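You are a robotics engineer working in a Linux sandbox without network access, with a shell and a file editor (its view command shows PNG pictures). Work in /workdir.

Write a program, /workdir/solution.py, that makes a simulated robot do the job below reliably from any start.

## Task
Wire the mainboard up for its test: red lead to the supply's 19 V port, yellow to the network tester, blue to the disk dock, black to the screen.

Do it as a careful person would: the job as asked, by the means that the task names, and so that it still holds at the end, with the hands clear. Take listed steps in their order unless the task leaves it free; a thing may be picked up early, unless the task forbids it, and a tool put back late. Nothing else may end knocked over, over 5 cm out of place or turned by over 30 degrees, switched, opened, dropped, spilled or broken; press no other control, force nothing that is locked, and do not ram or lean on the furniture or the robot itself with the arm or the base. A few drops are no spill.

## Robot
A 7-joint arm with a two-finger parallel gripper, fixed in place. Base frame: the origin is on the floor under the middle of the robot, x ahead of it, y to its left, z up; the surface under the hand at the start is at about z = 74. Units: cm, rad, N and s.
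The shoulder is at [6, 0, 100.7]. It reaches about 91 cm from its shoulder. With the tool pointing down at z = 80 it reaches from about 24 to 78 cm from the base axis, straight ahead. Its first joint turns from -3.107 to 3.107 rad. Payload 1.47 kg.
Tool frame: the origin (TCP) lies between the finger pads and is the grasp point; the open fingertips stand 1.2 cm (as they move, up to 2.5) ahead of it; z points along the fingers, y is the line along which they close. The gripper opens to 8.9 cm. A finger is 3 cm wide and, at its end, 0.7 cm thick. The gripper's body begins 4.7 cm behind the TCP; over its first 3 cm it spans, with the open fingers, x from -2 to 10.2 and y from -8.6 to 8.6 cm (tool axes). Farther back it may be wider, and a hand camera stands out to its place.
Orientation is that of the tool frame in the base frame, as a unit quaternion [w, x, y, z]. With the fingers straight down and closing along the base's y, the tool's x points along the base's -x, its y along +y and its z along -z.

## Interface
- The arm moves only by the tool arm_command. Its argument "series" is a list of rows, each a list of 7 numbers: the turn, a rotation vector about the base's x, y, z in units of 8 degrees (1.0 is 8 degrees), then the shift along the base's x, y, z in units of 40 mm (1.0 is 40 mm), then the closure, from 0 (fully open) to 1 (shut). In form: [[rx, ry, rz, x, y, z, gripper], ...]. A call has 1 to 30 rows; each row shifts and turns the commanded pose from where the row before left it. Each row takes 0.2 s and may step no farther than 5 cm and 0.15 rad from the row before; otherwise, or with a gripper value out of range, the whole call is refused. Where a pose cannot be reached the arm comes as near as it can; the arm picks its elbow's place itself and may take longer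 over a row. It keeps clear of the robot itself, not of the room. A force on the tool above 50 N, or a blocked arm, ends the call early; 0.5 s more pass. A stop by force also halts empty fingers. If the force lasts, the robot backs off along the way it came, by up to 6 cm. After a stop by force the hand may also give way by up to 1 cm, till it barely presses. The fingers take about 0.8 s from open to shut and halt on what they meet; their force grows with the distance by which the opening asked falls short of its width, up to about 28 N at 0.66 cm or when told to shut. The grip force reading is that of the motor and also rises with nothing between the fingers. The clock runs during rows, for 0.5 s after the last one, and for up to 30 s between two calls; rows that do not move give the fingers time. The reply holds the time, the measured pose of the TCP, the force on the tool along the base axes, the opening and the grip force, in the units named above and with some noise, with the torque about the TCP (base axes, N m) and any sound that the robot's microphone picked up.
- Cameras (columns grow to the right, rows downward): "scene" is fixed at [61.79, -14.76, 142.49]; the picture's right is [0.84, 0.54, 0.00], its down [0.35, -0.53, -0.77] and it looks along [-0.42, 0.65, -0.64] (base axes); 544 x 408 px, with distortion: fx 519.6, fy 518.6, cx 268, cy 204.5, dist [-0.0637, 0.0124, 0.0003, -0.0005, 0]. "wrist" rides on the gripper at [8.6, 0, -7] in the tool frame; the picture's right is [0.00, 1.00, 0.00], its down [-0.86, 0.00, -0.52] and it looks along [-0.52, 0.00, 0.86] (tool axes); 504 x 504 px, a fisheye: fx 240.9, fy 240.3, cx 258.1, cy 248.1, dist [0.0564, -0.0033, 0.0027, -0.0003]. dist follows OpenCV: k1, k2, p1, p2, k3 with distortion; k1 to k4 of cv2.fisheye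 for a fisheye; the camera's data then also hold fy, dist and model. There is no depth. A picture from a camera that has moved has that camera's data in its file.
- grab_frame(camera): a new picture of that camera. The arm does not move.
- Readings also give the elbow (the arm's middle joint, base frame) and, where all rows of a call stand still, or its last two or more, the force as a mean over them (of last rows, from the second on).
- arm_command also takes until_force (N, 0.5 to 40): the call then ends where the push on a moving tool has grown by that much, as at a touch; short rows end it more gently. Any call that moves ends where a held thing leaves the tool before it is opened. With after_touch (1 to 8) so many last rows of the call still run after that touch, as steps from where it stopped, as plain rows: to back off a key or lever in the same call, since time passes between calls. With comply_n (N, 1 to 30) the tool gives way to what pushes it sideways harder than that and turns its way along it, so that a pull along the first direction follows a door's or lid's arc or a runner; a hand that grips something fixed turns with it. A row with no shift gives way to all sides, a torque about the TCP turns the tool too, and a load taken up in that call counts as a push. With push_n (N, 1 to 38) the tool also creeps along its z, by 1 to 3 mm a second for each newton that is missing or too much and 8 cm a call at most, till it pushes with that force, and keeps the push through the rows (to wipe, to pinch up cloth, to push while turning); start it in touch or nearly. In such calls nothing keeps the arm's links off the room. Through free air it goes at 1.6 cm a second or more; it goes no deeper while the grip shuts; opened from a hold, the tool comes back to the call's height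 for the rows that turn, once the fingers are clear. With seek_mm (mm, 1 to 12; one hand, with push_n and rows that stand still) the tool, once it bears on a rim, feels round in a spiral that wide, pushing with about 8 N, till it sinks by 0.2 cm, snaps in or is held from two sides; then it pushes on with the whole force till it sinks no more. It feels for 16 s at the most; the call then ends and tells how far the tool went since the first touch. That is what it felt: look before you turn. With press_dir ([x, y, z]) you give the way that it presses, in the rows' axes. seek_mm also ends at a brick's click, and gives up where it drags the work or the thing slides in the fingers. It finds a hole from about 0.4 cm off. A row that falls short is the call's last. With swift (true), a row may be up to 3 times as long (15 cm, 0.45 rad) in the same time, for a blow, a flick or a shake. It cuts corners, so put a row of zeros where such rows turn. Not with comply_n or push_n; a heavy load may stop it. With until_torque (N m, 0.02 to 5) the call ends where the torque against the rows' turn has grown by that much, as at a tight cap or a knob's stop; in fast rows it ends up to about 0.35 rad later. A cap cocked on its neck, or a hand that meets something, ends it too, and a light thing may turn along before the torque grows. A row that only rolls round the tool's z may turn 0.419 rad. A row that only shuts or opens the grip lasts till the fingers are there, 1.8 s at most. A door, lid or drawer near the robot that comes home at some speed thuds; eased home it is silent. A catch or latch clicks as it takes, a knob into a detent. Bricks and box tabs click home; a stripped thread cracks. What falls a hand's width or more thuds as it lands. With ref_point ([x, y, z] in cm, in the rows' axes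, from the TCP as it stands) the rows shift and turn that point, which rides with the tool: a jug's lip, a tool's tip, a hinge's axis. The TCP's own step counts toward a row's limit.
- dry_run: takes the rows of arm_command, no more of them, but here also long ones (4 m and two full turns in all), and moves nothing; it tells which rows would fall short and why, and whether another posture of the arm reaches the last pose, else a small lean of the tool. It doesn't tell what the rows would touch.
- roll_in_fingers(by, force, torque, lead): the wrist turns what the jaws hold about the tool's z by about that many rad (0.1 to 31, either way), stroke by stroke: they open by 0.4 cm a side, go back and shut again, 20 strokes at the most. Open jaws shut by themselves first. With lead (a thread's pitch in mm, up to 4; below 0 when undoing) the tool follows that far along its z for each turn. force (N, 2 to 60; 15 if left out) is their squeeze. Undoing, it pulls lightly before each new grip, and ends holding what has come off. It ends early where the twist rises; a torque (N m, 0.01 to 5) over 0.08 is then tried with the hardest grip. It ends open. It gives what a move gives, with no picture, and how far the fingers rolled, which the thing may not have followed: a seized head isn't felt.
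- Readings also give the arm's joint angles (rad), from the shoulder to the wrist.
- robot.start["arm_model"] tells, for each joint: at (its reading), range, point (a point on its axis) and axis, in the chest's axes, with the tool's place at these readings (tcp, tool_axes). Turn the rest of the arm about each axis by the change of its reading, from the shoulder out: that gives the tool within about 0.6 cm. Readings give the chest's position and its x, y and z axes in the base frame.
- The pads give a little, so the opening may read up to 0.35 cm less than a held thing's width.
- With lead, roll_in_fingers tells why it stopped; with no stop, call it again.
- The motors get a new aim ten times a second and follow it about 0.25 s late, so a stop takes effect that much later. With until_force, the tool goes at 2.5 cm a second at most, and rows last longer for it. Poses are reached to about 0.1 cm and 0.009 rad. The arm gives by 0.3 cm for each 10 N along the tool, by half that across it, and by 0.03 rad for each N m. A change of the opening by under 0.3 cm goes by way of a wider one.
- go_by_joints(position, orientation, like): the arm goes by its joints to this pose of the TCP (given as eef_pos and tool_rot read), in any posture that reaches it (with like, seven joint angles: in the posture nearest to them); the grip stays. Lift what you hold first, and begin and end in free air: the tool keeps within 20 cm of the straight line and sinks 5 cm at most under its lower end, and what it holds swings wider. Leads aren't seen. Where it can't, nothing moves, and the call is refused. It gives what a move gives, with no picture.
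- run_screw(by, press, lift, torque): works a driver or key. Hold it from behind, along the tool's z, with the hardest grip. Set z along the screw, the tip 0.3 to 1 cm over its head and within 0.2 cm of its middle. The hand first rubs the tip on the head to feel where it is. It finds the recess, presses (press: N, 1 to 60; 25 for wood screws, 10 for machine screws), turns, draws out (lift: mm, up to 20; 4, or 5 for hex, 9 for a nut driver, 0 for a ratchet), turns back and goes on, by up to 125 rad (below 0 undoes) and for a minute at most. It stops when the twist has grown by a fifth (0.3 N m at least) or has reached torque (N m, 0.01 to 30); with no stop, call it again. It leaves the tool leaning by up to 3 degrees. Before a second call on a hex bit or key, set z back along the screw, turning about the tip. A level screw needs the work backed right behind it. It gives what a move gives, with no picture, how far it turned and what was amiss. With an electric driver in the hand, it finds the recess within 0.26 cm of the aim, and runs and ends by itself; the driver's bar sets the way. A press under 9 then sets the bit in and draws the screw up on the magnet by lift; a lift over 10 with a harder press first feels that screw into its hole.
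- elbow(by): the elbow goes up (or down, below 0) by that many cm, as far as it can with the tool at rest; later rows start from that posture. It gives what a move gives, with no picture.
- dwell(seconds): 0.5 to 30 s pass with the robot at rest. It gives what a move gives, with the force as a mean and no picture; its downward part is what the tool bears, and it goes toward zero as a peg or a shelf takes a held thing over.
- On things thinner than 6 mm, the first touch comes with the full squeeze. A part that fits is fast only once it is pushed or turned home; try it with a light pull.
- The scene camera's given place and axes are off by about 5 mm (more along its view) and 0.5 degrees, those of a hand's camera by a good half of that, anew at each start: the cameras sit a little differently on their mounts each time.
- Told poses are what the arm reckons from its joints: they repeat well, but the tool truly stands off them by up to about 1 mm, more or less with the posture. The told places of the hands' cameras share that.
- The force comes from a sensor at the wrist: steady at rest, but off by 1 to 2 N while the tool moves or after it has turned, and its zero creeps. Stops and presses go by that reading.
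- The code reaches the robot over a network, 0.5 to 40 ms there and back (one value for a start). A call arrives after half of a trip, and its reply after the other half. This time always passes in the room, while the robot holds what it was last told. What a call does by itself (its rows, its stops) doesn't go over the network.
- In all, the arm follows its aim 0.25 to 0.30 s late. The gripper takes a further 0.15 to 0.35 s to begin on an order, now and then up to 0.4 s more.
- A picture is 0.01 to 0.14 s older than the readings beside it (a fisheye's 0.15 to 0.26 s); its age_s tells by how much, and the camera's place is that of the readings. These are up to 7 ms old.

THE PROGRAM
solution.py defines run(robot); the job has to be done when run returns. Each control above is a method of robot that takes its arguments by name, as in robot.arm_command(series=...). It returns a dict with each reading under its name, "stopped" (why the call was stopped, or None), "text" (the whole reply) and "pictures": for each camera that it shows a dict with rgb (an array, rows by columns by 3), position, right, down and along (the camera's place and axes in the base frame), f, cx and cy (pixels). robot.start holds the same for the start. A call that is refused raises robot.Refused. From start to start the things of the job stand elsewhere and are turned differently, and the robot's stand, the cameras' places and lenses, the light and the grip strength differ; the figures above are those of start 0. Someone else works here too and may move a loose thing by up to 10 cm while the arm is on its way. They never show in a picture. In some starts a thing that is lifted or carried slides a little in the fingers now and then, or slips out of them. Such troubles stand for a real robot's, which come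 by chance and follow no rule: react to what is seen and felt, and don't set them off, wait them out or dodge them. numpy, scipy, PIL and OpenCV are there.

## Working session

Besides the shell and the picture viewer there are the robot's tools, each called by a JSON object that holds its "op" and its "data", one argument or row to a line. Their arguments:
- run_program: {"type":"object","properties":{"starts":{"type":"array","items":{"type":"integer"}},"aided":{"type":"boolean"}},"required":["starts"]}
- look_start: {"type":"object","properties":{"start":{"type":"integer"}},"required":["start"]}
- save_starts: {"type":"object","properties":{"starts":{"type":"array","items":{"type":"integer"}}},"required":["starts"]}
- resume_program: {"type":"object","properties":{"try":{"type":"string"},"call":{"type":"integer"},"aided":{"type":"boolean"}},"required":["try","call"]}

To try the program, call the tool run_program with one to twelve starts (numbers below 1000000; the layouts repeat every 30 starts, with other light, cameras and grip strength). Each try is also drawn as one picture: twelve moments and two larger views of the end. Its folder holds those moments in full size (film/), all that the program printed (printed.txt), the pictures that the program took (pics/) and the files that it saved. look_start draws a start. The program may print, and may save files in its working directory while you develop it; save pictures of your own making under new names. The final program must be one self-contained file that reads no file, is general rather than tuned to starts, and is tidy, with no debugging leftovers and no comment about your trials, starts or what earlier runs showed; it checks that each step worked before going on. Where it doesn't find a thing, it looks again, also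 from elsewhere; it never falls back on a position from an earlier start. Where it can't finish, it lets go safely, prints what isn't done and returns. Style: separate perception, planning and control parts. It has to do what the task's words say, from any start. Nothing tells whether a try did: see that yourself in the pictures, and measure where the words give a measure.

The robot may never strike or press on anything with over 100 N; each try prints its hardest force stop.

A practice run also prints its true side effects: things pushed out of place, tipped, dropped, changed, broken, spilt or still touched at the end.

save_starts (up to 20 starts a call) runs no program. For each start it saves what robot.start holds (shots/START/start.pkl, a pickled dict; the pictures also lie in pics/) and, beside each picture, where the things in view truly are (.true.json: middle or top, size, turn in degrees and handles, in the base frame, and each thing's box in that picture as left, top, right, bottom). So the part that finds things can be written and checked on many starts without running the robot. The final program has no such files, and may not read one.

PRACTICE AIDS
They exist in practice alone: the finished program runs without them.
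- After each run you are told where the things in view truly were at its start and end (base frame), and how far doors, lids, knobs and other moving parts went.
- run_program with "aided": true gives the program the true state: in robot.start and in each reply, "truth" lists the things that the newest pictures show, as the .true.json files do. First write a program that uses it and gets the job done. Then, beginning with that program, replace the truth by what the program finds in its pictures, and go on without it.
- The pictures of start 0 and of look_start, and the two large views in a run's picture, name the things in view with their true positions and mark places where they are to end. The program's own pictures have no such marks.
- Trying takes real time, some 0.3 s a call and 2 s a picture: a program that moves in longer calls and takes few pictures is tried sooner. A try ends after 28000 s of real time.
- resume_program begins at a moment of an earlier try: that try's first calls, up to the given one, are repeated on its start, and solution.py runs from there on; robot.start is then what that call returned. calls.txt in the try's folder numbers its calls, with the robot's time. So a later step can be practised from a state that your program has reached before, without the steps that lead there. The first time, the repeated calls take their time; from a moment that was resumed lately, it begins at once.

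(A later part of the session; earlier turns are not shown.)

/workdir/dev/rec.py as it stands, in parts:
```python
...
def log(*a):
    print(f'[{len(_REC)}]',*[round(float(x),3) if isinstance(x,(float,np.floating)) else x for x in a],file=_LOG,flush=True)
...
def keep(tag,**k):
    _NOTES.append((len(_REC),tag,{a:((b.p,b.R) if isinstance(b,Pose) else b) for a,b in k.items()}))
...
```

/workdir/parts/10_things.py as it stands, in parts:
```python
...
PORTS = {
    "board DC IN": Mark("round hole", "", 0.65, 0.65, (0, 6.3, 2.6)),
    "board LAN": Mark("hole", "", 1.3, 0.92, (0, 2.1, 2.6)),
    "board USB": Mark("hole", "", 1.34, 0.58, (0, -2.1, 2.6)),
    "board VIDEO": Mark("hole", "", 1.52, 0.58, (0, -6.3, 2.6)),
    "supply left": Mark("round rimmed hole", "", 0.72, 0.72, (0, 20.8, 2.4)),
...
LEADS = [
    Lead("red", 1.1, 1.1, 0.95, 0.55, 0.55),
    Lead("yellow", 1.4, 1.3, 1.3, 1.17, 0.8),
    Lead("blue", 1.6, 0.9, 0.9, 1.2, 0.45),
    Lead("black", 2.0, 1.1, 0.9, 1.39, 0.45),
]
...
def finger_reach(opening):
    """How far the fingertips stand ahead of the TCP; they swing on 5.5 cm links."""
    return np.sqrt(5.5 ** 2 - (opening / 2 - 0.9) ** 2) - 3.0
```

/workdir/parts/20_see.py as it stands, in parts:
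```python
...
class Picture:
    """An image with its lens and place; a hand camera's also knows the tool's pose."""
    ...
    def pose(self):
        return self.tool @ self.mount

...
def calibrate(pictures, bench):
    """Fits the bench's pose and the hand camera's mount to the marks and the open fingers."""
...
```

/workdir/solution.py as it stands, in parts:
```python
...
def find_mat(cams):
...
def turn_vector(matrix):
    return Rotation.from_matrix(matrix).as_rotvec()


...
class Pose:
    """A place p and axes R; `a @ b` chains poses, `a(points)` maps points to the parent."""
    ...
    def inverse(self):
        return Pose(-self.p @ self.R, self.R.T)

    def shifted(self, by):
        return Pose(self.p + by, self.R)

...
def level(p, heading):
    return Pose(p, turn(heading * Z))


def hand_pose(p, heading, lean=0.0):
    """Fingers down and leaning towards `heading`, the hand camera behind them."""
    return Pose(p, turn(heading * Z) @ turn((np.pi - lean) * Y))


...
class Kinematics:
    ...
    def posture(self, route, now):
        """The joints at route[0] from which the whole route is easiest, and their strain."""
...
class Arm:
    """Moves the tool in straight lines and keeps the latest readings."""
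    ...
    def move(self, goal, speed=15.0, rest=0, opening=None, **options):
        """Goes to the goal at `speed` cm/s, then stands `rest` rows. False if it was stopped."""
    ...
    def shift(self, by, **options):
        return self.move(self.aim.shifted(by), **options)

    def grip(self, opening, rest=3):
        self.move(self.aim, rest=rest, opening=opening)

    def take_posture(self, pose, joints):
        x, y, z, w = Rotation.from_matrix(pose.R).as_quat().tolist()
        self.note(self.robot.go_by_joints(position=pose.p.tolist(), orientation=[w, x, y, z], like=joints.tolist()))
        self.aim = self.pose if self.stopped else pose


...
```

```bash
cd /workdir && ls . parts dev runs && cat parts/00_head.py parts/10_things.py
```

```text
.:
dev
parts
pics
runs
shots
solution.py
start0
v

dev:
ba.pkl
ba.py
ba2.pkl
ba2.py
cal.pkl
cam.py
env.py
exp1.py
ld.py
mat.py
mm.py
mont.py
mot.py
o.py
r1.py
r2.py
r3.py
rec.py
t.py
t2.py
tr.py
z.py

parts:
00_head.py
10_things.py
20_see.py
30_plugs.py
40_kin.py
60_arm.py

runs:
002_start1
003_start0
004_start0
004_start1
004_start11
004_start16
004_start18
004_start2
004_start4
004_start8
005_start0
005_start14
005_start7
"""Wires the mainboard up: each of the four leads goes from the board to its device."""
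from collections import namedtuple
from functools import lru_cache

import cv2
import numpy as np
from scipy.optimize import least_squares
from scipy.spatial.transform import Rotation

# ======================================================================================
# Geometry (cm, rad)
# ======================================================================================

X, Y, Z = np.eye(3)


def turn(vector):
    return cv2.Rodrigues(np.asarray(vector, float))[0]


def turn_vector(matrix):
    return Rotation.from_matrix(matrix).as_rotvec()


def wrap(angle):
    return (angle + np.pi) % (2 * np.pi) - np.pi


def unit(vectors):
    return vectors / (np.linalg.norm(vectors, axis=-1, keepdims=True) + 1e-12)


class Pose:
    """A place p and axes R; `a @ b` chains poses, `a(points)` maps points to the parent."""

    def __init__(self, p=(0, 0, 0), R=np.eye(3)):
        self.p, self.R = np.array(p, float), np.array(R, float)

    def __matmul__(self, other):
        return Pose(self(other.p), self.R @ other.R)

    def __call__(self, points):
        return np.asarray(points, float) @ self.R.T + self.p

    def inverse(self):
        return Pose(-self.p @ self.R, self.R.T)

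    def shifted(self, by):
        return Pose(self.p + by, self.R)

    @property
    def heading(self):
        return np.arctan2(self.R[1, 0], self.R[0, 0])


def level(p, heading):
    return Pose(p, turn(heading * Z))


def hand_pose(p, heading, lean=0.0):
    """Fingers down and leaning towards `heading`, the hand camera behind them."""
    return Pose(p, turn(heading * Z) @ turn((np.pi - lean) * Y))


def between(a, b, share):
    return Pose(a.p + share * (b.p - a.p), turn(share * turn_vector(b.R @ a.R.T)) @ a.R)


# ======================================================================================
# What the things look like
#
# Bench frame: on the mat under the middle of the board's port panel; x points into the
# devices, y to the left. Plug frame: middle of the body's front face; x along the tip.
# ======================================================================================

TABLE_HEIGHT = 74.0
MAT_SIZE = np.array([43.0, 50.0])
MAT_MIDDLE = -6.1

FULL_OPENING = 8.9
FINGER_HALF_WIDTH = 1.405
FINGER_THICKNESS = 0.845

Mark = namedtuple("Mark", "style text width height place")
PORTS = {
    "board DC IN": Mark("round hole", "", 0.65, 0.65, (0, 6.3, 2.6)),
    "board LAN": Mark("hole", "", 1.3, 0.92, (0, 2.1, 2.6)),
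    "board USB": Mark("hole", "", 1.34, 0.58, (0, -2.1, 2.6)),
    "board VIDEO": Mark("hole", "", 1.52, 0.58, (0, -6.3, 2.6)),
    "supply left": Mark("round rimmed hole", "", 0.72, 0.72, (0, 20.8, 2.4)),
    "supply right": Mark("round rimmed hole", "", 0.72, 0.72, (0, 16.8, 2.4)),
    "tester LAN": Mark("hole", "", 1.3, 0.92, (2.5, 13.2, 7.4)),
    "dock USB": Mark("rimmed hole", "", 1.38, 0.64, (0, -13.3, 2.4)),
    "screen VIDEO": Mark("rim", "", 1.58, 0.64, (2.5, -19.6, 7.2)),
}
LABELS = [
    Mark("dark", "DC IN", 2.85, 0.78, (0.04, 6.31, 3.96)),
    Mark("dark", "LAN", 2.3, 0.8, (0.04, 2.07, 3.96)),
    Mark("dark", "USB", 2.3, 0.8, (0.04, -2.08, 3.96)),
    Mark("dark", "VIDEO", 3.3, 0.75, (0.04, -6.26, 3.96)),
    Mark("light", "POWER", 3.2, 0.65, (0.04, 14.82, 5.16)),
    Mark("dark", "LAN", 2.3, 0.8, (2.54, 13.17, 8.75)),
    Mark("light", "USB", 2.3, 0.8, (0.04, -13.29, 3.76)),
    Mark("light", "VIDEO", 3.3, 0.75, (2.54, -19.56, 8.56)),
]
LABEL_OVER_PORT = np.array([0.04, -0.03, 1.36])
MARKS = list(PORTS.values()) + LABELS

Lead = namedtuple("Lead", "colour width height tip_length tip_width tip_height")
LEADS = [
    Lead("red", 1.1, 1.1, 0.95, 0.55, 0.55),
    Lead("yellow", 1.4, 1.3, 1.3, 1.17, 0.8),
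    Lead("blue", 1.6, 0.9, 0.9, 1.2, 0.45),
    Lead("black", 2.0, 1.1, 0.9, 1.39, 0.45),
]
BODY_LENGTH = 3.0
BOOT_LENGTH = 1.0
ROUNDING = 0.12


def finger_reach(opening):
    """How far the fingertips stand ahead of the TCP; they swing on 5.5 cm links."""
    return np.sqrt(5.5 ** 2 - (opening / 2 - 0.9) ** 2) - 3.0
```

```bash
cd /workdir && cat parts/20_see.py parts/30_plugs.py
```

```text
# ======================================================================================
# Perception
# ======================================================================================


def sample(image, pixels, method=cv2.INTER_LINEAR, outside=0):
    pixels = np.asarray(pixels, np.float32)
    return cv2.remap(image, pixels[..., 0], pixels[..., 1], method, borderValue=outside)


def peak_offset(before, at, after):
    return np.clip((before - after) / np.minimum(2 * (before - 2 * at + after), -1e-9), -1, 1)


class Picture:
    """An image with its lens and place; a hand camera's also knows the tool's pose."""

    def __init__(self, data, tool=None, mount=None, opening=None):
        self.rgb = np.asarray(data["rgb"], np.float32)
        self.grey = self.rgb.mean(axis=2)
        self.focal = np.array([data["f"], data.get("fy", data["f"])])
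        self.centre = np.array([data["cx"], data["cy"]])
        self.dist = np.array(data.get("dist", np.zeros(5)), float)
        self.fisheye = data.get("model") == "fisheye"
        axes = Rotation.from_matrix(np.array([data["right"], data["down"], data["along"]]).T)
        self.tool = tool or Pose()
        self.mount = mount or self.tool.inverse() @ Pose(data["position"], axes.as_matrix())
        self.opening = opening
        self.clear = np.ones(self.grey.shape, np.uint8)
        if opening is not None:
            self.hide_hand()

    @property
    def pose(self):
        return self.tool @ self.mount

    def lens(self, points):
        """Pixels of points given in the camera's axes."""
        k, side, depth = self.dist, points[..., :2], points[..., 2:]
        radius = np.linalg.norm(side, axis=-1, keepdims=True) + 1e-12
        if self.fisheye:
            t = np.arctan2(radius, depth)
            bent = t * np.polyval([*k[3::-1], 1], t * t)
        else:
            t = radius / np.maximum(depth, 1e-3)
            bent = t * np.polyval([k[4], k[1], k[0], 1], np.minimum(t * t, 1))
        return np.clip(side / radius * bent * self.focal + self.centre, -9999, 9999)

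    def pixels(self, points):
        return self.lens(self.pose.inverse()(points))

    def hand_pixels(self, points):
        return self.lens(self.mount.inverse()(points))

    def hide_hand(self):
        rows, columns = np.indices(self.clear.shape)
        self.clear[np.hypot(columns - self.centre[0], rows - self.centre[1]) > 1.14 * self.focal[0]] = 0
        self.clear[int(self.hand_pixels([2.2, 0, -4.4])[1]):] = 0
        half, end = self.opening / 2, finger_reach(self.opening)
        for side in (1, -1):
            for reach, thick, low, high in ((1.55, 0.8, -0.1, 2.2), (1.55, 1.4, 1.8, 4.5), (1.9, 2.2, 3.9, 6), (1.9, 4.2, 5.2, 7)):
                corners = [(x, side * (half + y), end - z) for x in (-reach, reach) for y in (-0.03, thick) for z in (low, high)]
                cv2.fillConvexPoly(self.clear, cv2.convexHull(self.hand_pixels(corners).round().astype(np.int32)), 0)


# ---- The bench ------------------------------------------------------------------------


def find_mat(pictures):
    """The bench frame, roughly, from the blue mat's outline on the brown table; or None."""
    cell, size = 0.5, 360
    columns, rows = np.meshgrid(np.arange(size), np.arange(size))
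    ground = np.stack([columns * cell - 60, rows * cell - 80, np.full(rows.shape, TABLE_HEIGHT)], axis=-1)
    slopes = np.zeros((size, size, 2), np.float32)
    for picture in pictures:
        smooth = cv2.GaussianBlur(picture.rgb, (0, 0), 0.8) + 12
        blueness = np.where(picture.clear, np.log(smooth[..., 2] / smooth[..., 0]), np.nan)
        top = cv2.GaussianBlur(sample(blueness, picture.pixels(ground), outside=np.nan), (5, 5), 1.0)
        slope = np.nan_to_num(np.stack(np.gradient(top)[::-1], axis=-1)) / 0.15
        slopes += slope / np.maximum(1, np.linalg.norm(slope, axis=-1, keepdims=True)) / len(pictures)
    spectrum = np.fft.rfft2(slopes, axes=(0, 1))
    run_along, one = np.linspace(-1, 1, 80), np.ones(80)
    outline = np.vstack([np.c_[-one, run_along], np.c_[one, run_along], np.c_[run_along, one], np.c_[run_along, -one]])
    inward = np.repeat([[1, 0], [-1, 0], [0, -1], [0, 1]], 80, axis=0)
    best, mat = 0.3, None
    for heading in np.radians(np.arange(0, 180, 1.5)):
        axes = turn(heading * Z)[:2, :2].T
        cells = np.round(outline * MAT_SIZE / 2 @ axes / cell).astype(int) % size
        kernel = np.zeros_like(slopes)
        np.add.at(kernel, (cells[:, 1], cells[:, 0]), inward @ axes / len(outline))
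        score = np.fft.irfft2((spectrum * np.conj(np.fft.rfft2(kernel, axes=(0, 1)))).sum(axis=-1))
        if score.max() > best:
            middle = ground.reshape(-1, 3)[score.argmax()]
            best, mat = score.max(), level(middle, heading + np.pi * (axes[0] @ middle[:2] < 0))
    return mat and mat @ Pose(-MAT_MIDDLE * X)


MARK_CELL = 0.04


@lru_cache(maxsize=None)
def draw_mark(mark):
    """A port or a label as seen from straight ahead."""
    columns, rows = (2 * round((size / 2 + 0.24) / MARK_CELL) + 1 for size in (mark.width, mark.height))
    x, y = np.meshgrid(*((np.arange(4 * n) - (4 * n - 1) / 2) * MARK_CELL / 4 for n in (columns, rows)))
    if mark.text:
        sheet = cv2.putText(np.zeros((200, 800), np.uint8), mark.text, (20, 140), cv2.FONT_HERSHEY_SIMPLEX, 4, 255, 15)
        left, top, width, height = cv2.boundingRect(sheet)
        ink = sample(sheet, np.dstack([left + (x / mark.width + 0.5) * width, top + (y / mark.height + 0.5) * height]))
        drawing = ink if mark.style == "light" else 255 - ink
    else:
        if "round" in mark.style:
            distance = np.hypot(x, y) - mark.width / 2
        else:
            distance = np.maximum(abs(x) - mark.width / 2, abs(y) - mark.height / 2)
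        rim, face = {"hole": (0.5, 1), "rimmed hole": (1, 0.55), "rim": (1, 0.15)}[mark.style.replace("round ", "")]
        drawing = np.select([distance < -0.04, distance < 0.04], [0, rim], face)
    return cv2.resize(drawing.astype(np.float32), (columns, rows), interpolation=cv2.INTER_AREA)


def match_mark(picture, bench, mark, reach):
    """Seeks a mark within `reach` of its place on the device's front: (pixel, likeness)."""
    drawing, margin = draw_mark(mark), int(reach / MARK_CELL)
    rows, columns = np.array(drawing.shape) + 2 * margin
    right, down = np.meshgrid(np.arange(columns) - (columns - 1) / 2, np.arange(rows) - (rows - 1) / 2)
    pixels = picture.pixels(bench(mark.place - MARK_CELL * (right[..., None] * Y + down[..., None] * Z)))
    middle = pixels[rows // 2:, columns // 2:]
    across, upright = np.linalg.norm([middle[0, 1] - middle[0, 0], middle[1, 0] - middle[0, 0]], axis=1)
    core = pixels[margin:-margin, margin:-margin]
    if min(across, upright) < 7 * MARK_CELL or not sample(picture.clear, core, cv2.INTER_NEAREST).all():
        return None, 0.0
    blurred = cv2.GaussianBlur(drawing, (0, 0), 0.8 / across, sigmaY=0.8 / upright)
    likeness = cv2.matchTemplate(sample(picture.grey, pixels, cv2.INTER_CUBIC), blurred, cv2.TM_CCOEFF_NORMED)
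    row, column = np.unravel_index(likeness.argmax(), likeness.shape)
    if not (0 < row < 2 * margin and 0 < column < 2 * margin):
        return None, 0.0
    down = row - margin + peak_offset(*likeness[row - 1:row + 2, column])
    right = column - margin + peak_offset(*likeness[row, column - 1:column + 2])
    return picture.pixels(bench(mark.place - MARK_CELL * (right * Y + down * Z))), likeness[row, column]


def find_marks(picture, bench, marks, reach):
    """The marks that the picture shows: their places on the bench and their pixels."""
    matches = [(mark.place, *match_mark(picture, bench, mark, reach)) for mark in marks]
    found = [(*place, *pixel) for place, pixel, likeness in matches if likeness > 0.68]
    return np.hsplit(np.reshape(found, (-1, 5)), [3])


def finger_outline(opening):
    """Points on the fingers' edges in the tool frame, a step along each, and a step outwards."""
    half, end = opening / 2, finger_reach(opening)
    wide, thick = FINGER_HALF_WIDTH, FINGER_THICKNESS
    edges = [((1.1, 0, -0.13), (-1.1, 0, -0.13), Z, 10),
             ((-wide, 0, -0.5), (-wide, 0, -3.0), -X, 12),
             ((wide, 0.35, 0), (wide, 0.55, 0), Z, 4),
             ((wide, thick, -0.2), (wide, thick, -1.1), Y, 8)]
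    outline = [[(p + step + [0, half, end]) * [1, side, 1] for step in (0, 0.01 * unit(np.subtract(b, a)), 0.01 * out)]
               for side in (1, -1) for a, b, out, count in edges for p in np.linspace(a, b, count)]
    return np.array(outline).swapaxes(0, 1)


def find_fingers(pictures, mount, reach):
    """Where the dark fingers end in pictures taken at one opening: (points, pixels, normals)."""
    outline = finger_outline(pictures[0].opening)
    pixels, along, outward = pictures[0].lens(mount.inverse()(outline))
    normals = unit((along - pixels)[:, ::-1] * [1, -1])
    normals *= np.sign(((outward - pixels) * normals).sum(axis=1, keepdims=True))
    grey = cv2.GaussianBlur(np.mean([picture.grey for picture in pictures], axis=0), (0, 0), 0.7)

    def contrast(places):
        inner, outer = (sample(grey, places + way * normals, cv2.INTER_CUBIC) for way in (-0.8, 0.8))
        return outer - inner

    shifts = np.mgrid[-reach:reach + 1, -reach:reach + 1].reshape(2, -1).T
    scores = np.minimum(contrast(pixels + shifts[:, None]), 30)
    for finger in np.split(np.arange(len(pixels)), 2):
        pixels[finger] += shifts[scores[:, finger].sum(axis=1).argmax()]
    steps = np.arange(-3, 3.01, 0.25)
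    profile = contrast(pixels + steps[:, None, None] * normals)
    weight = np.maximum(profile - 0.6 * profile.max(axis=0), 1e-9)
    pixels += (steps @ weight / weight.sum(axis=0))[:, None] * normals
    sharp = profile.max(axis=0) > 8
    return outline[0][sharp], pixels[sharp], normals[sharp]


def calibrate(pictures, bench):
    """Fits the bench's pose and the hand camera's mount to the marks and the open fingers."""
    told = mount = pictures[0].mount
    values = np.r_[bench.p, bench.heading, np.zeros(6)]
    for marks, reach, finger_reach_px in ((LABELS, 1.6, 24), (MARKS, 0.4, 3), (MARKS, 0.25, 0)):
        seen = [(picture, *find_marks(picture, bench, marks, reach)) for picture in pictures]
        count = sum(len(places) for _, places, _ in seen)
        if count < 8:
            return None
        edge_points, edge_pixels, normals = find_fingers(pictures, mount, finger_reach_px)

        def poses(v):
            return level(v[:3], v[3]), told @ Pose(v[4:7], turn(v[7:]))

        def misfit(v):
            place, camera = poses(v)
            on_marks = [(p.lens(((p.tool @ camera).inverse() @ place)(places)) - pixels).ravel() for p, places, pixels in seen]
            on_fingers = ((pictures[0].lens(camera.inverse()(edge_points)) - edge_pixels) * normals).sum(axis=1)
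            return np.concatenate(on_marks + [2 * on_fingers, v[4:7], v[7:] * 80])

        fit = least_squares(misfit, values, loss="soft_l1", f_scale=0.5, x_scale="jac")
        values = fit.x
        bench, mount = poses(values)
        for picture in pictures:
            picture.mount = mount
    log("calib", count, values, np.median(abs(fit.fun[:2 * count])), len(normals), np.median(abs(fit.fun[2 * count:])) / 2)  #D
    return (bench, mount) if np.median(abs(fit.fun[:2 * count])) < 0.6 else None


def find_19_volt_port(pictures, bench):
    """Reads the labels over the supply's two ports."""
    def reads_19(port):
        place = tuple(PORTS[port].place + LABEL_OVER_PORT)
        likeness = np.array([[match_mark(picture, bench, Mark("light", text, 2.2, 0.8, place), 0.2)[1]
                              for text in ("19 V", "12 V")] for picture in pictures])
        legible = likeness[likeness.min(axis=1) > 0.5]
        log("19V", port, legible.tolist())  #D
        return (legible @ [1, -1]).sum() / max(len(legible), 1)

    return max(("supply left", "supply right"), key=reads_19)


# ---- The leads ------------------------------------------------------------------------


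def ramp(values, low, high):
    return np.clip((values - low) / (high - low), 0, 1)


def grid(xs, ys, zs):
    return np.stack(np.meshgrid(xs, ys, zs, indexing="ij"), axis=-1).astype(float)


class View:
    """A picture with, for each lead, a map of how much each pixel has its colour."""

    def __init__(self, picture, bench):
        self.picture = picture
        on_mat = picture.pixels(bench(grid(np.arange(-26, -1, 0.5), np.arange(-24, 24, 0.5), 0)[:, :, 0]))
        colours = sample(picture.rgb, on_mat)[sample(picture.clear, on_mat, cv2.INTER_NEAREST) > 0]
        mat = np.median(colours if len(colours) else picture.rgb[picture.clear > 0], axis=0)
        self.relative = picture.rgb / mat
        r, g, b = cv2.split(cv2.GaussianBlur(self.relative, (0, 0), 0.6) + 0.03)
        self.maps = {"red": ramp((r - g) / (r + g), 0.25, 0.42),
                     "yellow": ramp((g - b) / (g + b), 0.2, 0.36),
                     "blue": ramp((b - r) / (b + r), 0.14, 0.32)}
        dark = ramp(np.maximum(np.maximum(r, g), b), 0.62, 0.44)
        self.maps["black"] = dark * ramp(sum(self.maps.values()), 0.6, 0.1)
        self.any_lead = np.minimum(sum(self.maps.values()), 1)


def clutter(views, points):
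    """How surely each point lies in a lead: it has to in every view that shows it."""
    flat = points.reshape(-1, points.shape[-2], 3)
    seen = [sample(np.where(view.picture.clear, view.any_lead, 2), view.picture.pixels(flat), cv2.INTER_NEAREST, 2) for view in views]
    return (np.min(seen, axis=0) % 2).reshape(points.shape[:-1])


def body_corners(lead, grow=0.0):
    width, height = lead.width / 2 + grow, lead.height / 2 + grow
    return grid([-BODY_LENGTH - grow, grow], [-width, width], [-height, height]).reshape(-1, 3)


BOOT = np.array([(-BODY_LENGTH - back, radius * np.cos(angle), radius * np.sin(angle))
                 for back, radius in ((0, 0.36), (BOOT_LENGTH + 0.3, 0.18)) for angle in np.arange(12) * np.pi / 6])


def outside_hull(corners, pixels):
    """Signed distance of pixels from the corners' convex hull."""
    hull = corners[cv2.convexHull(corners.astype(np.float32), returnPoints=False)[:, 0]]
    normals = unit((np.roll(hull, -1, axis=0) - hull)[:, ::-1] * [1, -1])
    return (pixels @ normals.T - (hull * normals).sum(axis=1)).max(axis=1)


def fit_plug(views, lead, plug, leeway=(1, 1, 0, 0, 0, 0.5)):
    """Fits a plug's outline to its colour, with `leeway` to shift and turn in its own axes.

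    Gives the pose and how well it fits, up to 1."""
    leeway = np.array(leeway, float)
    free = np.diag(leeway)[leeway > 0]
    body = body_corners(lead, -0.03)

    def pose_at(values):
        return plug @ Pose((values @ free)[:3], turn((values @ free)[3:]))

    def distance(picture, pose, pixels):
        return np.minimum(*(outside_hull(picture.pixels(pose(part)), pixels) for part in (body, BOOT)))

    values = np.zeros(len(free))
    for softness in (0.1, 0.04):
        pose, patches = pose_at(values), []
        for view in views:
            picture, own = view.picture, view.maps[lead.colour]
            middle = pose(-2 * X)
            scale = picture.focal[0] / np.linalg.norm(middle - picture.pose.p)
            span = np.arange(-3.2 * scale, 3.2 * scale, max(1, scale / 14))
            pixels = picture.pixels(middle) + grid(span, span, 0).reshape(-1, 3)[:, :2]
            usable = sample(picture.clear * (view.any_lead - own < 0.5), pixels[None], cv2.INTER_NEAREST)[0] > 0
            pixels = pixels[usable & (distance(picture, pose, pixels) < 0.55 * scale)]
            if len(pixels) > 2.5 * min(scale, 14) ** 2:
                patches.append((picture, pixels, sample(own, pixels[None])[0], scale))
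        if not patches:
            return plug, 0.0

        def misfit(v):
            moved = pose_at(v)
            return np.concatenate([0.5 - 0.5 * np.tanh(distance(picture, moved, pixels) / (2 * softness * scale)) - seen
                                   for picture, pixels, seen, scale in patches] + [v])

        values = least_squares(misfit, values, xtol=1e-3, ftol=1e-4, max_nfev=12).x
    pose = pose_at(values)
    away = np.concatenate([distance(picture, pose, pixels) / scale for picture, pixels, _, scale in patches])
    seen = np.concatenate([patch[2] for patch in patches])
    inner, outer = away < -0.08, away > 0.12
    return pose, seen[inner].sum() / (inner.sum() + 5) - seen[outer].sum() / (outer.sum() + 1)


def find_plugs(view, bench, lead):
    """The lead's plugs that lie on the table, the surest first."""
    cell = 0.15
    ground = grid(np.arange(-33, 1.5, cell), np.arange(-32, 32, cell), 0.6 * lead.height)[:, :, 0]
    top = sample(view.maps[lead.colour] * view.picture.clear, view.picture.pixels(bench(ground)))
    top[ground[..., 0] > -0.4] = 0
    span = np.arange(-24, 25) * cell
    best, headings = np.zeros_like(top), np.zeros_like(top)
    for heading in np.arange(32) * np.pi / 16:
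        along, across, _ = np.moveaxis(grid(span, span, 0)[:, :, 0] @ turn(heading * Z), -1, 0)
        beyond = np.maximum(abs(along) - BODY_LENGTH / 2, abs(across) - lead.width / 2)
        on_axis = (abs(across) < 0.22) & (beyond > 0.3) & (beyond < 1.2)
        zones = ((beyond < 0, 1), ((beyond > 0.35) & (beyond < 0.9), -1), (on_axis & (along < 0), 0.4), (on_axis & (along > 0), -0.4))
        score = cv2.filter2D(top, -1, sum(zone * weight / zone.sum() for zone, weight in zones))
        headings[score > best] = heading
        best = np.maximum(best, score)
    plugs = []
    for _ in range(4):
        index = np.unravel_index(best.argmax(), best.shape)
        if best[index] < 0.65:
            break
        middle = np.r_[ground[index][:2], lead.height / 2]
        plug, fit = fit_plug([view], lead, bench @ level(middle, headings[index]) @ Pose(BODY_LENGTH / 2 * X))
        log("cand", lead.colour, middle, round(np.degrees(wrap(headings[index]))), best[index], fit)  #D
        if fit > 0.6:
            plugs.append(plug)
        best[np.linalg.norm(ground - ground[index], axis=-1) < 1.3] = 0
        best[(abs((plug.inverse() @ bench)(ground) + 2 * X) < [2.8, lead.width / 2 + 0.2, 9]).all(axis=-1)] = 0
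    return plugs
```

```bash
cd /workdir && cat parts/40_kin.py parts/60_arm.py dev/rec.py dev/env.py dev/exp1.py dev/z.py dev/t.py
```

```text
class Kinematics:
    """Chooses postures: with the camera behind the fingers the wrist works near its stops."""

    def __init__(self, start):
        model = start["arm_model"]
        chest = Pose(start["chest position"], np.array(start["chest axes"]).T)
        self.at = np.array(model["at"])
        self.low, self.high = np.array(model["range"]).T
        self.points = chest(model["point"])
        self.axes = unit(np.array(model["axis"]) @ chest.R.T)
        self.tool = chest @ Pose(model["tcp"], np.array(model["tool_axes"]).T)

    def forward(self, joints):
        R, p = np.eye(3), np.zeros(3)
        points, axes = [], []
        for point, axis, angle in zip(self.points, self.axes, joints - self.at):
            points.append(R @ point + p)
            axes.append(R @ axis)
            R = R @ turn(axis * angle)
            p = points[-1] - R @ point
        tool = Pose(p, R) @ self.tool
        return tool, np.hstack([np.cross(axes, tool.p - np.array(points)) / 30, axes]).T

    def follow(self, joints, goal, steps):
        """Least joint motion towards the goal; also gives the error that is left."""
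        for _ in range(steps):
            tool, jacobian = self.forward(joints)
            error = np.r_[(goal.p - tool.p) / 30, turn_vector(goal.R @ tool.R.T)]
            size = np.linalg.norm(error)
            if size < 2e-3:
                break
            step = np.linalg.solve(jacobian @ jacobian.T + 1e-3 * np.eye(6), error)
            joints = joints + jacobian.T @ step * min(1, 0.6 / size)
        return joints, size

    def strain(self, joints):
        room = np.minimum(joints - self.low, self.high - joints)
        return 12 * np.maximum(0.08 - room, 0).sum() + 0.6 * abs(joints[2]) + abs(joints[4])

    def posture(self, route, now):
        """The joints at route[0] from which the whole route is easiest, and their strain."""
        reach = route[0].p - self.points[0]
        bearing = np.arctan2(reach[1], reach[0])
        roll = wrap(bearing - route[0].heading)
        path = [between(a, b, share) for a, b in zip(route, route[1:]) for share in (1 / 3, 2 / 3, 1)]
        options = []
        for swing in (0, 0.3, -0.3, 0.6, -0.6, 0.9, -0.9, 1.2, -1.2):
            seed = np.array([bearing + swing, 0.3 + 0.4 * abs(swing), -swing, 2.0, 0, 0.8, roll])
            first, error = self.follow(seed, route[0], 20)
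            track = [first]
            for pose in path:
                track.append(self.follow(track[-1], pose, 3)[0])
            for lap in (0, 2 * np.pi, -2 * np.pi):
                lapped = np.array(track) + np.r_[np.zeros(6), lap]
                strain = max(map(self.strain, lapped)) + 0.3 * self.strain(lapped[-1]) + 50 * error
                options.append((strain + 0.05 * abs(lapped[0][6] - now[6]), lapped[0]))
        strain, joints = min(options, key=lambda option: option[0])
        return np.clip(joints, self.low, self.high), strain


# ======================================================================================
# Control
# ======================================================================================


class Arm:
    """Moves the tool in straight lines and keeps the latest readings."""

    def __init__(self, robot):
        self.robot = robot
        self.kinematics = Kinematics(robot.start)
        self.note(robot.start)
        self.aim = self.pose
        self.opening = self.width

    def note(self, reply):
        w, x, y, z = reply["tool_rot"]
        self.pose = Pose(reply["eef_pos"], Rotation.from_quat([x, y, z, w]).as_matrix())
        self.force = np.array(reply.get("mean force", reply["ft_force"]), float)
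        self.width = reply["width"]
        self.joints = np.array(reply["joint angles"])
        self.stopped = reply["stopped"]
        self.text = reply["text"]

    def move(self, goal, speed=15.0, rest=0, opening=None, **options):
        """Goes to the goal at `speed` cm/s, then stands `rest` rows. False if it was stopped."""
        if opening is not None:
            self.opening = opening
        closure = float(np.clip(1 - self.opening / FULL_OPENING, 0, 1))
        shift, twist = goal.p - self.aim.p, turn_vector(goal.R @ self.aim.R.T)
        count = int(np.ceil(max(np.linalg.norm(shift) / (0.2 * speed), np.linalg.norm(twist) / 0.12) - 1e-6))
        step = np.r_[twist / np.radians(8), shift / 4] / max(count, 1)
        rows = [step.tolist() + [closure]] * count + [[0.0] * 6 + [closure]] * rest
        for first in range(0, len(rows), 30):
            self.note(self.robot.arm_command(series=rows[first:first + 30], **options))
            if self.stopped:
                self.aim = self.pose
                return False
        self.aim = goal
        return True

    def shift(self, by, **options):
        return self.move(self.aim.shifted(by), **options)

    def grip(self, opening, rest=3):
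        self.move(self.aim, rest=rest, opening=opening)

    def take_posture(self, pose, joints):
        x, y, z, w = Rotation.from_matrix(pose.R).as_quat().tolist()
        self.note(self.robot.go_by_joints(position=pose.p.tolist(), orientation=[w, x, y, z], like=joints.tolist()))
        self.aim = self.pose if self.stopped else pose



# ---- development recorder
import pickle as _pk, time as _tm, traceback as _tb
_LOG=open('log.txt','w')
np.set_printoptions(suppress=True,precision=3,linewidth=200)
_REC=[]
def log(*a):
    print(f'[{len(_REC)}]',*[round(float(x),3) if isinstance(x,(float,np.floating)) else x for x in a],file=_LOG,flush=True)
_NOTES=[]
def keep(tag,**k):
    _NOTES.append((len(_REC),tag,{a:((b.p,b.R) if isinstance(b,Pose) else b) for a,b in k.items()}))
class _Rob:
    def __init__(s,r): s._r=r; s.start=r.start; s.Refused=r.Refused
    def __getattr__(s,n):
        def f(**k):
            try: o=getattr(s._r,n)(**k)
            except s._r.Refused as e:
                log('REFUSED',n,str(e)); raise
            _REC.append((n,k,{a:b for a,b in o.items() if a!='pictures'}))
            if 'eef_pos' in o:
                known=('clock','eef_pos','tool_rot','ft_force','mean force','moment','width','grasp_force','joint angles','elbow','chest','joints allow')
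                ex=[l for l in o['text'].split('\n') if not l.startswith(known)]
                d=np.array(k['series'])[:,3:6].sum(0)*4 if 'series' in k else np.zeros(3)
                Q=turn(-np.pi/4*Z)
                log('   .',n[:3],'t',o['clock'],'d',(Q@d).round(2),'p',(Q@o['eef_pos']).round(2),'F',(Q@o.get('mean force',o['ft_force'])).round(1),'M',(Q@o['moment']).round(2),'w',o['width'],'q3,7',o['joint angles'][2],o['joint angles'][6],{a:b for a,b in k.items() if a in('until_force','push_n','seek_mm','comply_n')} or '',' | '.join(ex))
            return o
        return f
_run=run
def run(robot):
    try: _run(_Rob(robot))
    except Exception:
        log(_tb.format_exc()); raise
    finally:
        log('cpu',_tm.process_time())
        _pk.dump(({a:b for a,b in robot.start.items() if a!='pictures'},_REC,_NOTES),open('rec.pkl','wb'))
import sys,glob; sys.path.insert(0,'dev')
from ld import *
from mm import mont
for _f in sorted(glob.glob('parts/*.py')): exec(compile(open(_f).read(),_f,'exec'))
np.set_printoptions(suppress=True,precision=3,linewidth=200)
VERB=[True]
def log(*a):
    if VERB[0]: print(*[round(float(x),3) if isinstance(x,(float,np.floating)) else x for x in a])
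def keep(*a,**k): pass
def tool_of(a):
    w,x,y,z=a['tool_rot']; return Pose(a['eef_pos'],Rotation.from_quat([x,y,z,w]).as_matrix())
def P_(s,mount=None): return Picture(pic(s['file']),tool_of(s['arm']),mount,s['arm']['width'])
FULL_OPENING=8.9
def run(robot):
    a=Arm(robot)
    s,c,yaw=find_mat([Cam(p) for p in robot.start['pictures'].values()])
    B=level(c,yaw)@Pose([6.3,0,0])
    shot=lambda: robot.grab_frame(camera='wrist')
    def post(route):
        q,s=a.kinematics.posture(route,a.joints); log('posture',q,s); a.take_posture(route[0],q); log(a.joints)
    views=[B@hand_pose([-9,y,z],np.radians(h),l)@Pose(R=turn(r*X)) for y,z,h,l,r in ((16,14,0,.3,0),(12,12,-30,.3,0),(4,16,-15,0,0),(0,11,0,.5,0),(0,12,-20,.3,.35),(0,12,-20,.3,-.35),(-12,14,-25,.3,0),(10,12,25,.2,0))]
    top=B@hand_pose([-14,0,22],-.3,-.1)
    post([top]+views[:4]); a.grip(8.9,2); r=shot()
    for v in views: a.move(v,rest=2); shot()
    plugs=[t for t in r['truth'] if 'plug' in t['name']]
    for t in plugs[::2]:
        h=np.radians(t['yaw']+90); P=level(t['centre'],h); W,H,L=t['size']
        g=hand_pose(P([-L/2+4-1.9,0,0]),h); g.p[2]=76.55
        a.move(Pose(B([-14,0,18]),a.aim.R))
        post([g.shifted(12*Z),g,B@hand_pose([-6,0,5],0)])
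        a.move(g.shifted(2.5*Z),opening=W+1.1,rest=2); shot()
        a.move(g.shifted(.5*Z),speed=5)
        a.move(g.shifted(-.5*Z),speed=.6,until_force=3); a.grip(W+1.1,2); shot()
        a.shift(.15*Z,rest=2); shot()
        a.grip(0,5); shot()
        a.shift(2*Z,rest=2,speed=4); shot()
        for d in (.02,.03,.05,-.05,-.03,-.02):
            a.shift(B.R@[0,d,d],rest=2); r=shot(); log(B.inverse()(r['pictures']['wrist']['position']))
        a.shift(-2*Z,speed=4); a.grip(W+1.1); a.shift(8*Z)
import sys; sys.path.insert(0,'dev')
from ld import *
from mm import mont
def crop(f,i,x=0,y=0,w=544,h=504,k=1):
    im=cv2.imread(f)[y:y+h,x:x+w]
    im=(255*(im/255.)**.75).astype('u1')
    im=cv2.resize(im,None,fx=k,fy=k,interpolation=cv2.INTER_CUBIC if k>=1 else cv2.INTER_AREA); cv2.putText(im,str(i),(5,20),0,.6,(0,0,255),2); return im
if __name__=='__main__':
    sh=load(sys.argv[1])[3]
    ids=[min(sh,key=lambda j:abs(j-i)) for i in eval(sys.argv[2])]
    mont([crop(sh[i]['file'],i,*eval(sys.argv[3])) for i in ids],int(sys.argv[4]),'v/a.png')
exec(open('dev/env.py').read())
import time
VERB[0]=False
CAL={}
for s in (0,7,14):
    st,rec,_,sh=load(f'runs/005_start{s}')
    b=find_mat([Picture(pic(f'runs/005_start{s}/pics/000_scene.png'))])
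    b,m=calibrate([P_(sh[i]) for i in range(3,20,2)],b); CAL[s]=((b.p,b.R),(m.p,m.R))
    v=View(P_(sh[3],m),b)
    for lead,i in zip(LEADS,(23,52,81,110)):
        t=time.time(); ps=find_plugs(v,b,lead); t=time.time()-t
        tr=[level(x['centre'],np.radians(x['yaw']+90))@Pose((4-x['size'][2]/2)*X) for x in sh[3]['truth'] if x['name']==lead.colour+' plug']
        o=[]
        for p in ps:
            k=min((0,1),key=lambda k:np.linalg.norm(tr[k].p-p.p)); e=tr[k].inverse()@p; o.append((e.p[:2].round(2),round(np.degrees(e.heading))))
            if k==0:
                q,f=fit_plug([v,View(P_(sh[i],m),b)],lead,p,(1,1,.3,0,.1,.5)); e=tr[k].inverse()@q; o.append(('close',e.p.round(2),np.degrees(turn_vector(e.R)).round(1),round(f,2)))
        print(s,lead.colour,round(t,2),*[x for a in o for x in a])
pickle.dump(CAL,open('dev/cal.pkl','wb'))
b,m=[Pose(*x) for x in CAL[0]]
out=pickle.load(open('runs/003_start0/out.pkl','rb'))
st=load('runs/005_start0')[3]; told=P_(st[3]).mount
C={}
for i,o in enumerate(out[:25]):
    if 'wrist' in o['pictures']:
        p=Picture(o['pictures']['wrist']); C[i+2]=View(Picture(o['pictures']['wrist'],p.pose@told.inverse(),m,8.88),b)
ims=[]
for lead,p,y in zip(LEADS,([24.6,51.5],[33.7,46.3],[36,41.5],[32.7,33.8]),(44,57,82,57)):
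    ii=sorted(C,key=lambda i:np.linalg.norm(C[i].picture.pose.p[:2]-p)*2+C[i].picture.pose.p[2])
    q,f=fit_plug([C[i] for i in ii[:6]],lead,level([*p,74+lead.height/2],np.radians(y))@Pose(1.5*X),(1,1,.3,0,0,.5)); print(q.p[2]-lead.height/2,f)
    P=C[ii[0]].picture
    for z in (lead.height/2,lead.tip_height/2*(lead.colour!='red')):
        im=sample(P.rgb,P.pixels(q(grid(np.arange(-4.5,2,.01),np.arange(-1.2,1.2,.01),z)[:,:,0].swapaxes(0,1))),cv2.INTER_CUBIC).clip(0,255).astype('u1')[:,:,::-1].copy()
        for x in range(0,650,10): cv2.line(im,(x,110),(x,114 if x%50 else 130),(0,255,0))
        ims.append(im)
mont(ims,2,'v/a.png')
```

View /workdir/v/a.png

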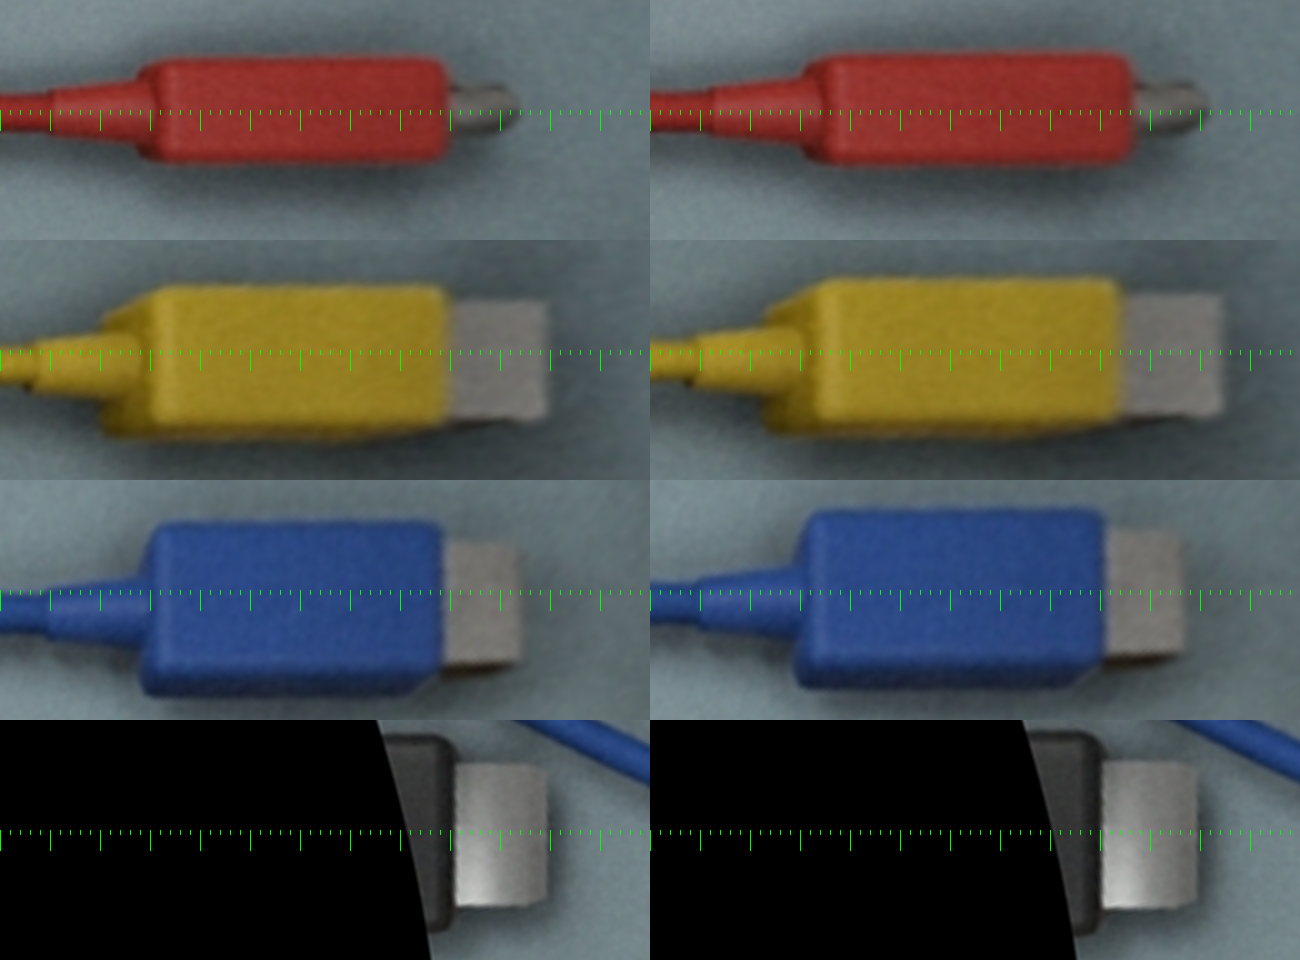

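```bash
cd /workdir && sed -i 's/Lead("red", 1.1, 1.1, 0.95/Lead("red", 1.1, 1.1, 1.0/' parts/10_things.py && cat > dev/build.sh <<'E'
#!/bin/bash
# build.sh [final|expfile]
cd /workdir
if [ "$1" = final ]; then cat parts/*.py | grep -v '#D$' > solution.py; else cat parts/*.py $1 dev/rec.py > solution.py; fi
python3 -m py_compile solution.py && wc -l solution.py
E
chmod +x dev/build.sh
cat > dev/exp2.py <<'E'
def run(robot):
    a=Arm(robot)
    B=find_mat([Picture(robot.start['pictures']['scene'])])
    S={'m':None}
    def shot():
        r=robot.grab_frame(camera='wrist'); S['t']=r.get('truth')
        return Picture(r['pictures']['wrist'],a.pose,S['m'],a.width)
    def post(route):
        q,s=a.kinematics.posture(route,a.joints); log('posture',q,s); a.take_posture(route[0],q)
    views=[B@hand_pose([-9,y,z],np.radians(h),l) for y,z,h,l in ((16,14,0,.3),(12,12,-30,.3),(0,11,0,.5),(-12,14,-25,.3))]
    top=B@hand_pose([-14,0,22],-.3,-.1)
    post([top]+views); a.grip(8.9,2); pics=[shot()]
    for v in views: a.move(v,rest=2); pics.append(shot())
    B,S['m']=calibrate(pics,B); keep('cal',B=B,m=S['m'])
    for lead,ports in zip(LEADS,(("supply left","board DC IN"),("tester LAN","board LAN"),("board USB","dock USB"),("board VIDEO","screen VIDEO"))):
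      for k,port in enumerate(ports):
        a.move(Pose(top.p,a.aim.R),rest=2); shot()
        ts=[t for t in S['t'] if t['name']==lead.colour+' plug' and t['centre'][2]<75.5]
        if not ts: log('none'); continue
        t=max(ts,key=lambda t:B.inverse()(t['centre'])[1])
        h=np.radians(t['yaw']+90); P=level(t['centre'],h)@Pose((4-t['size'][2]/2)*X); W=lead.width
        g=hand_pose(P([-1.9,0,0]),h); g.p[2]=76.55
        T=B@Pose(PORTS[port].place)
        post([g.shifted(14*Z),g,T@hand_pose([-3,0,2],0)])
        a.move(g.shifted(2.5*Z),opening=W+1.1,rest=2); shot()
        a.move(g.shifted(.5*Z),speed=5)
        a.move(g.shifted(-.5*Z),speed=.6,until_force=3); a.grip(W+1.1,2)
        floor=a.pose.p[2]-finger_reach(W+1.1)
        a.shift(.15*Z,rest=2)
        a.grip(0,5); shot()
        held=a.pose.inverse()@level([*(a.pose.p+1.9*P.R[:,0])[:2],floor+lead.height/2],a.pose.heading+np.pi)
        log('held',port,floor,held.p)
        at=lambda gap: T@Pose(-(gap+lead.tip_length)*X)@held.inverse()
        a.shift(5*Z,speed=8)
        a.move(at(3).shifted(2*Z))
        a.move(at(1.5),rest=2,speed=6); shot()
        a.move(at(.4),rest=2,speed=3); shot()
        def where(tag):
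            e=T.inverse()@a.pose@held@Pose(lead.tip_length*X); log(tag,port,e.p,np.degrees(turn_vector(e.R)),B.R.T@a.force); keep(tag,port=port,held=held,lead=lead.colour)
        where('pre')
        a.move(at(-lead.tip_length-.3),speed=.8,until_force=5); where('push'); a.grip(0,2); shot()
        a.move(a.aim,rest=10,push_n=15,press_dir=B.R[:,0].tolist(),seek_mm=4); where('seek'); a.aim=a.pose; shot()
        a.grip(W+.8,4); shot()
        a.shift(7*Z,speed=8); shot()
    a.move(Pose(top.p,a.aim.R),rest=2); shot()
E
dev/build.sh dev/exp2.py
```

```text
671 solution.py
```

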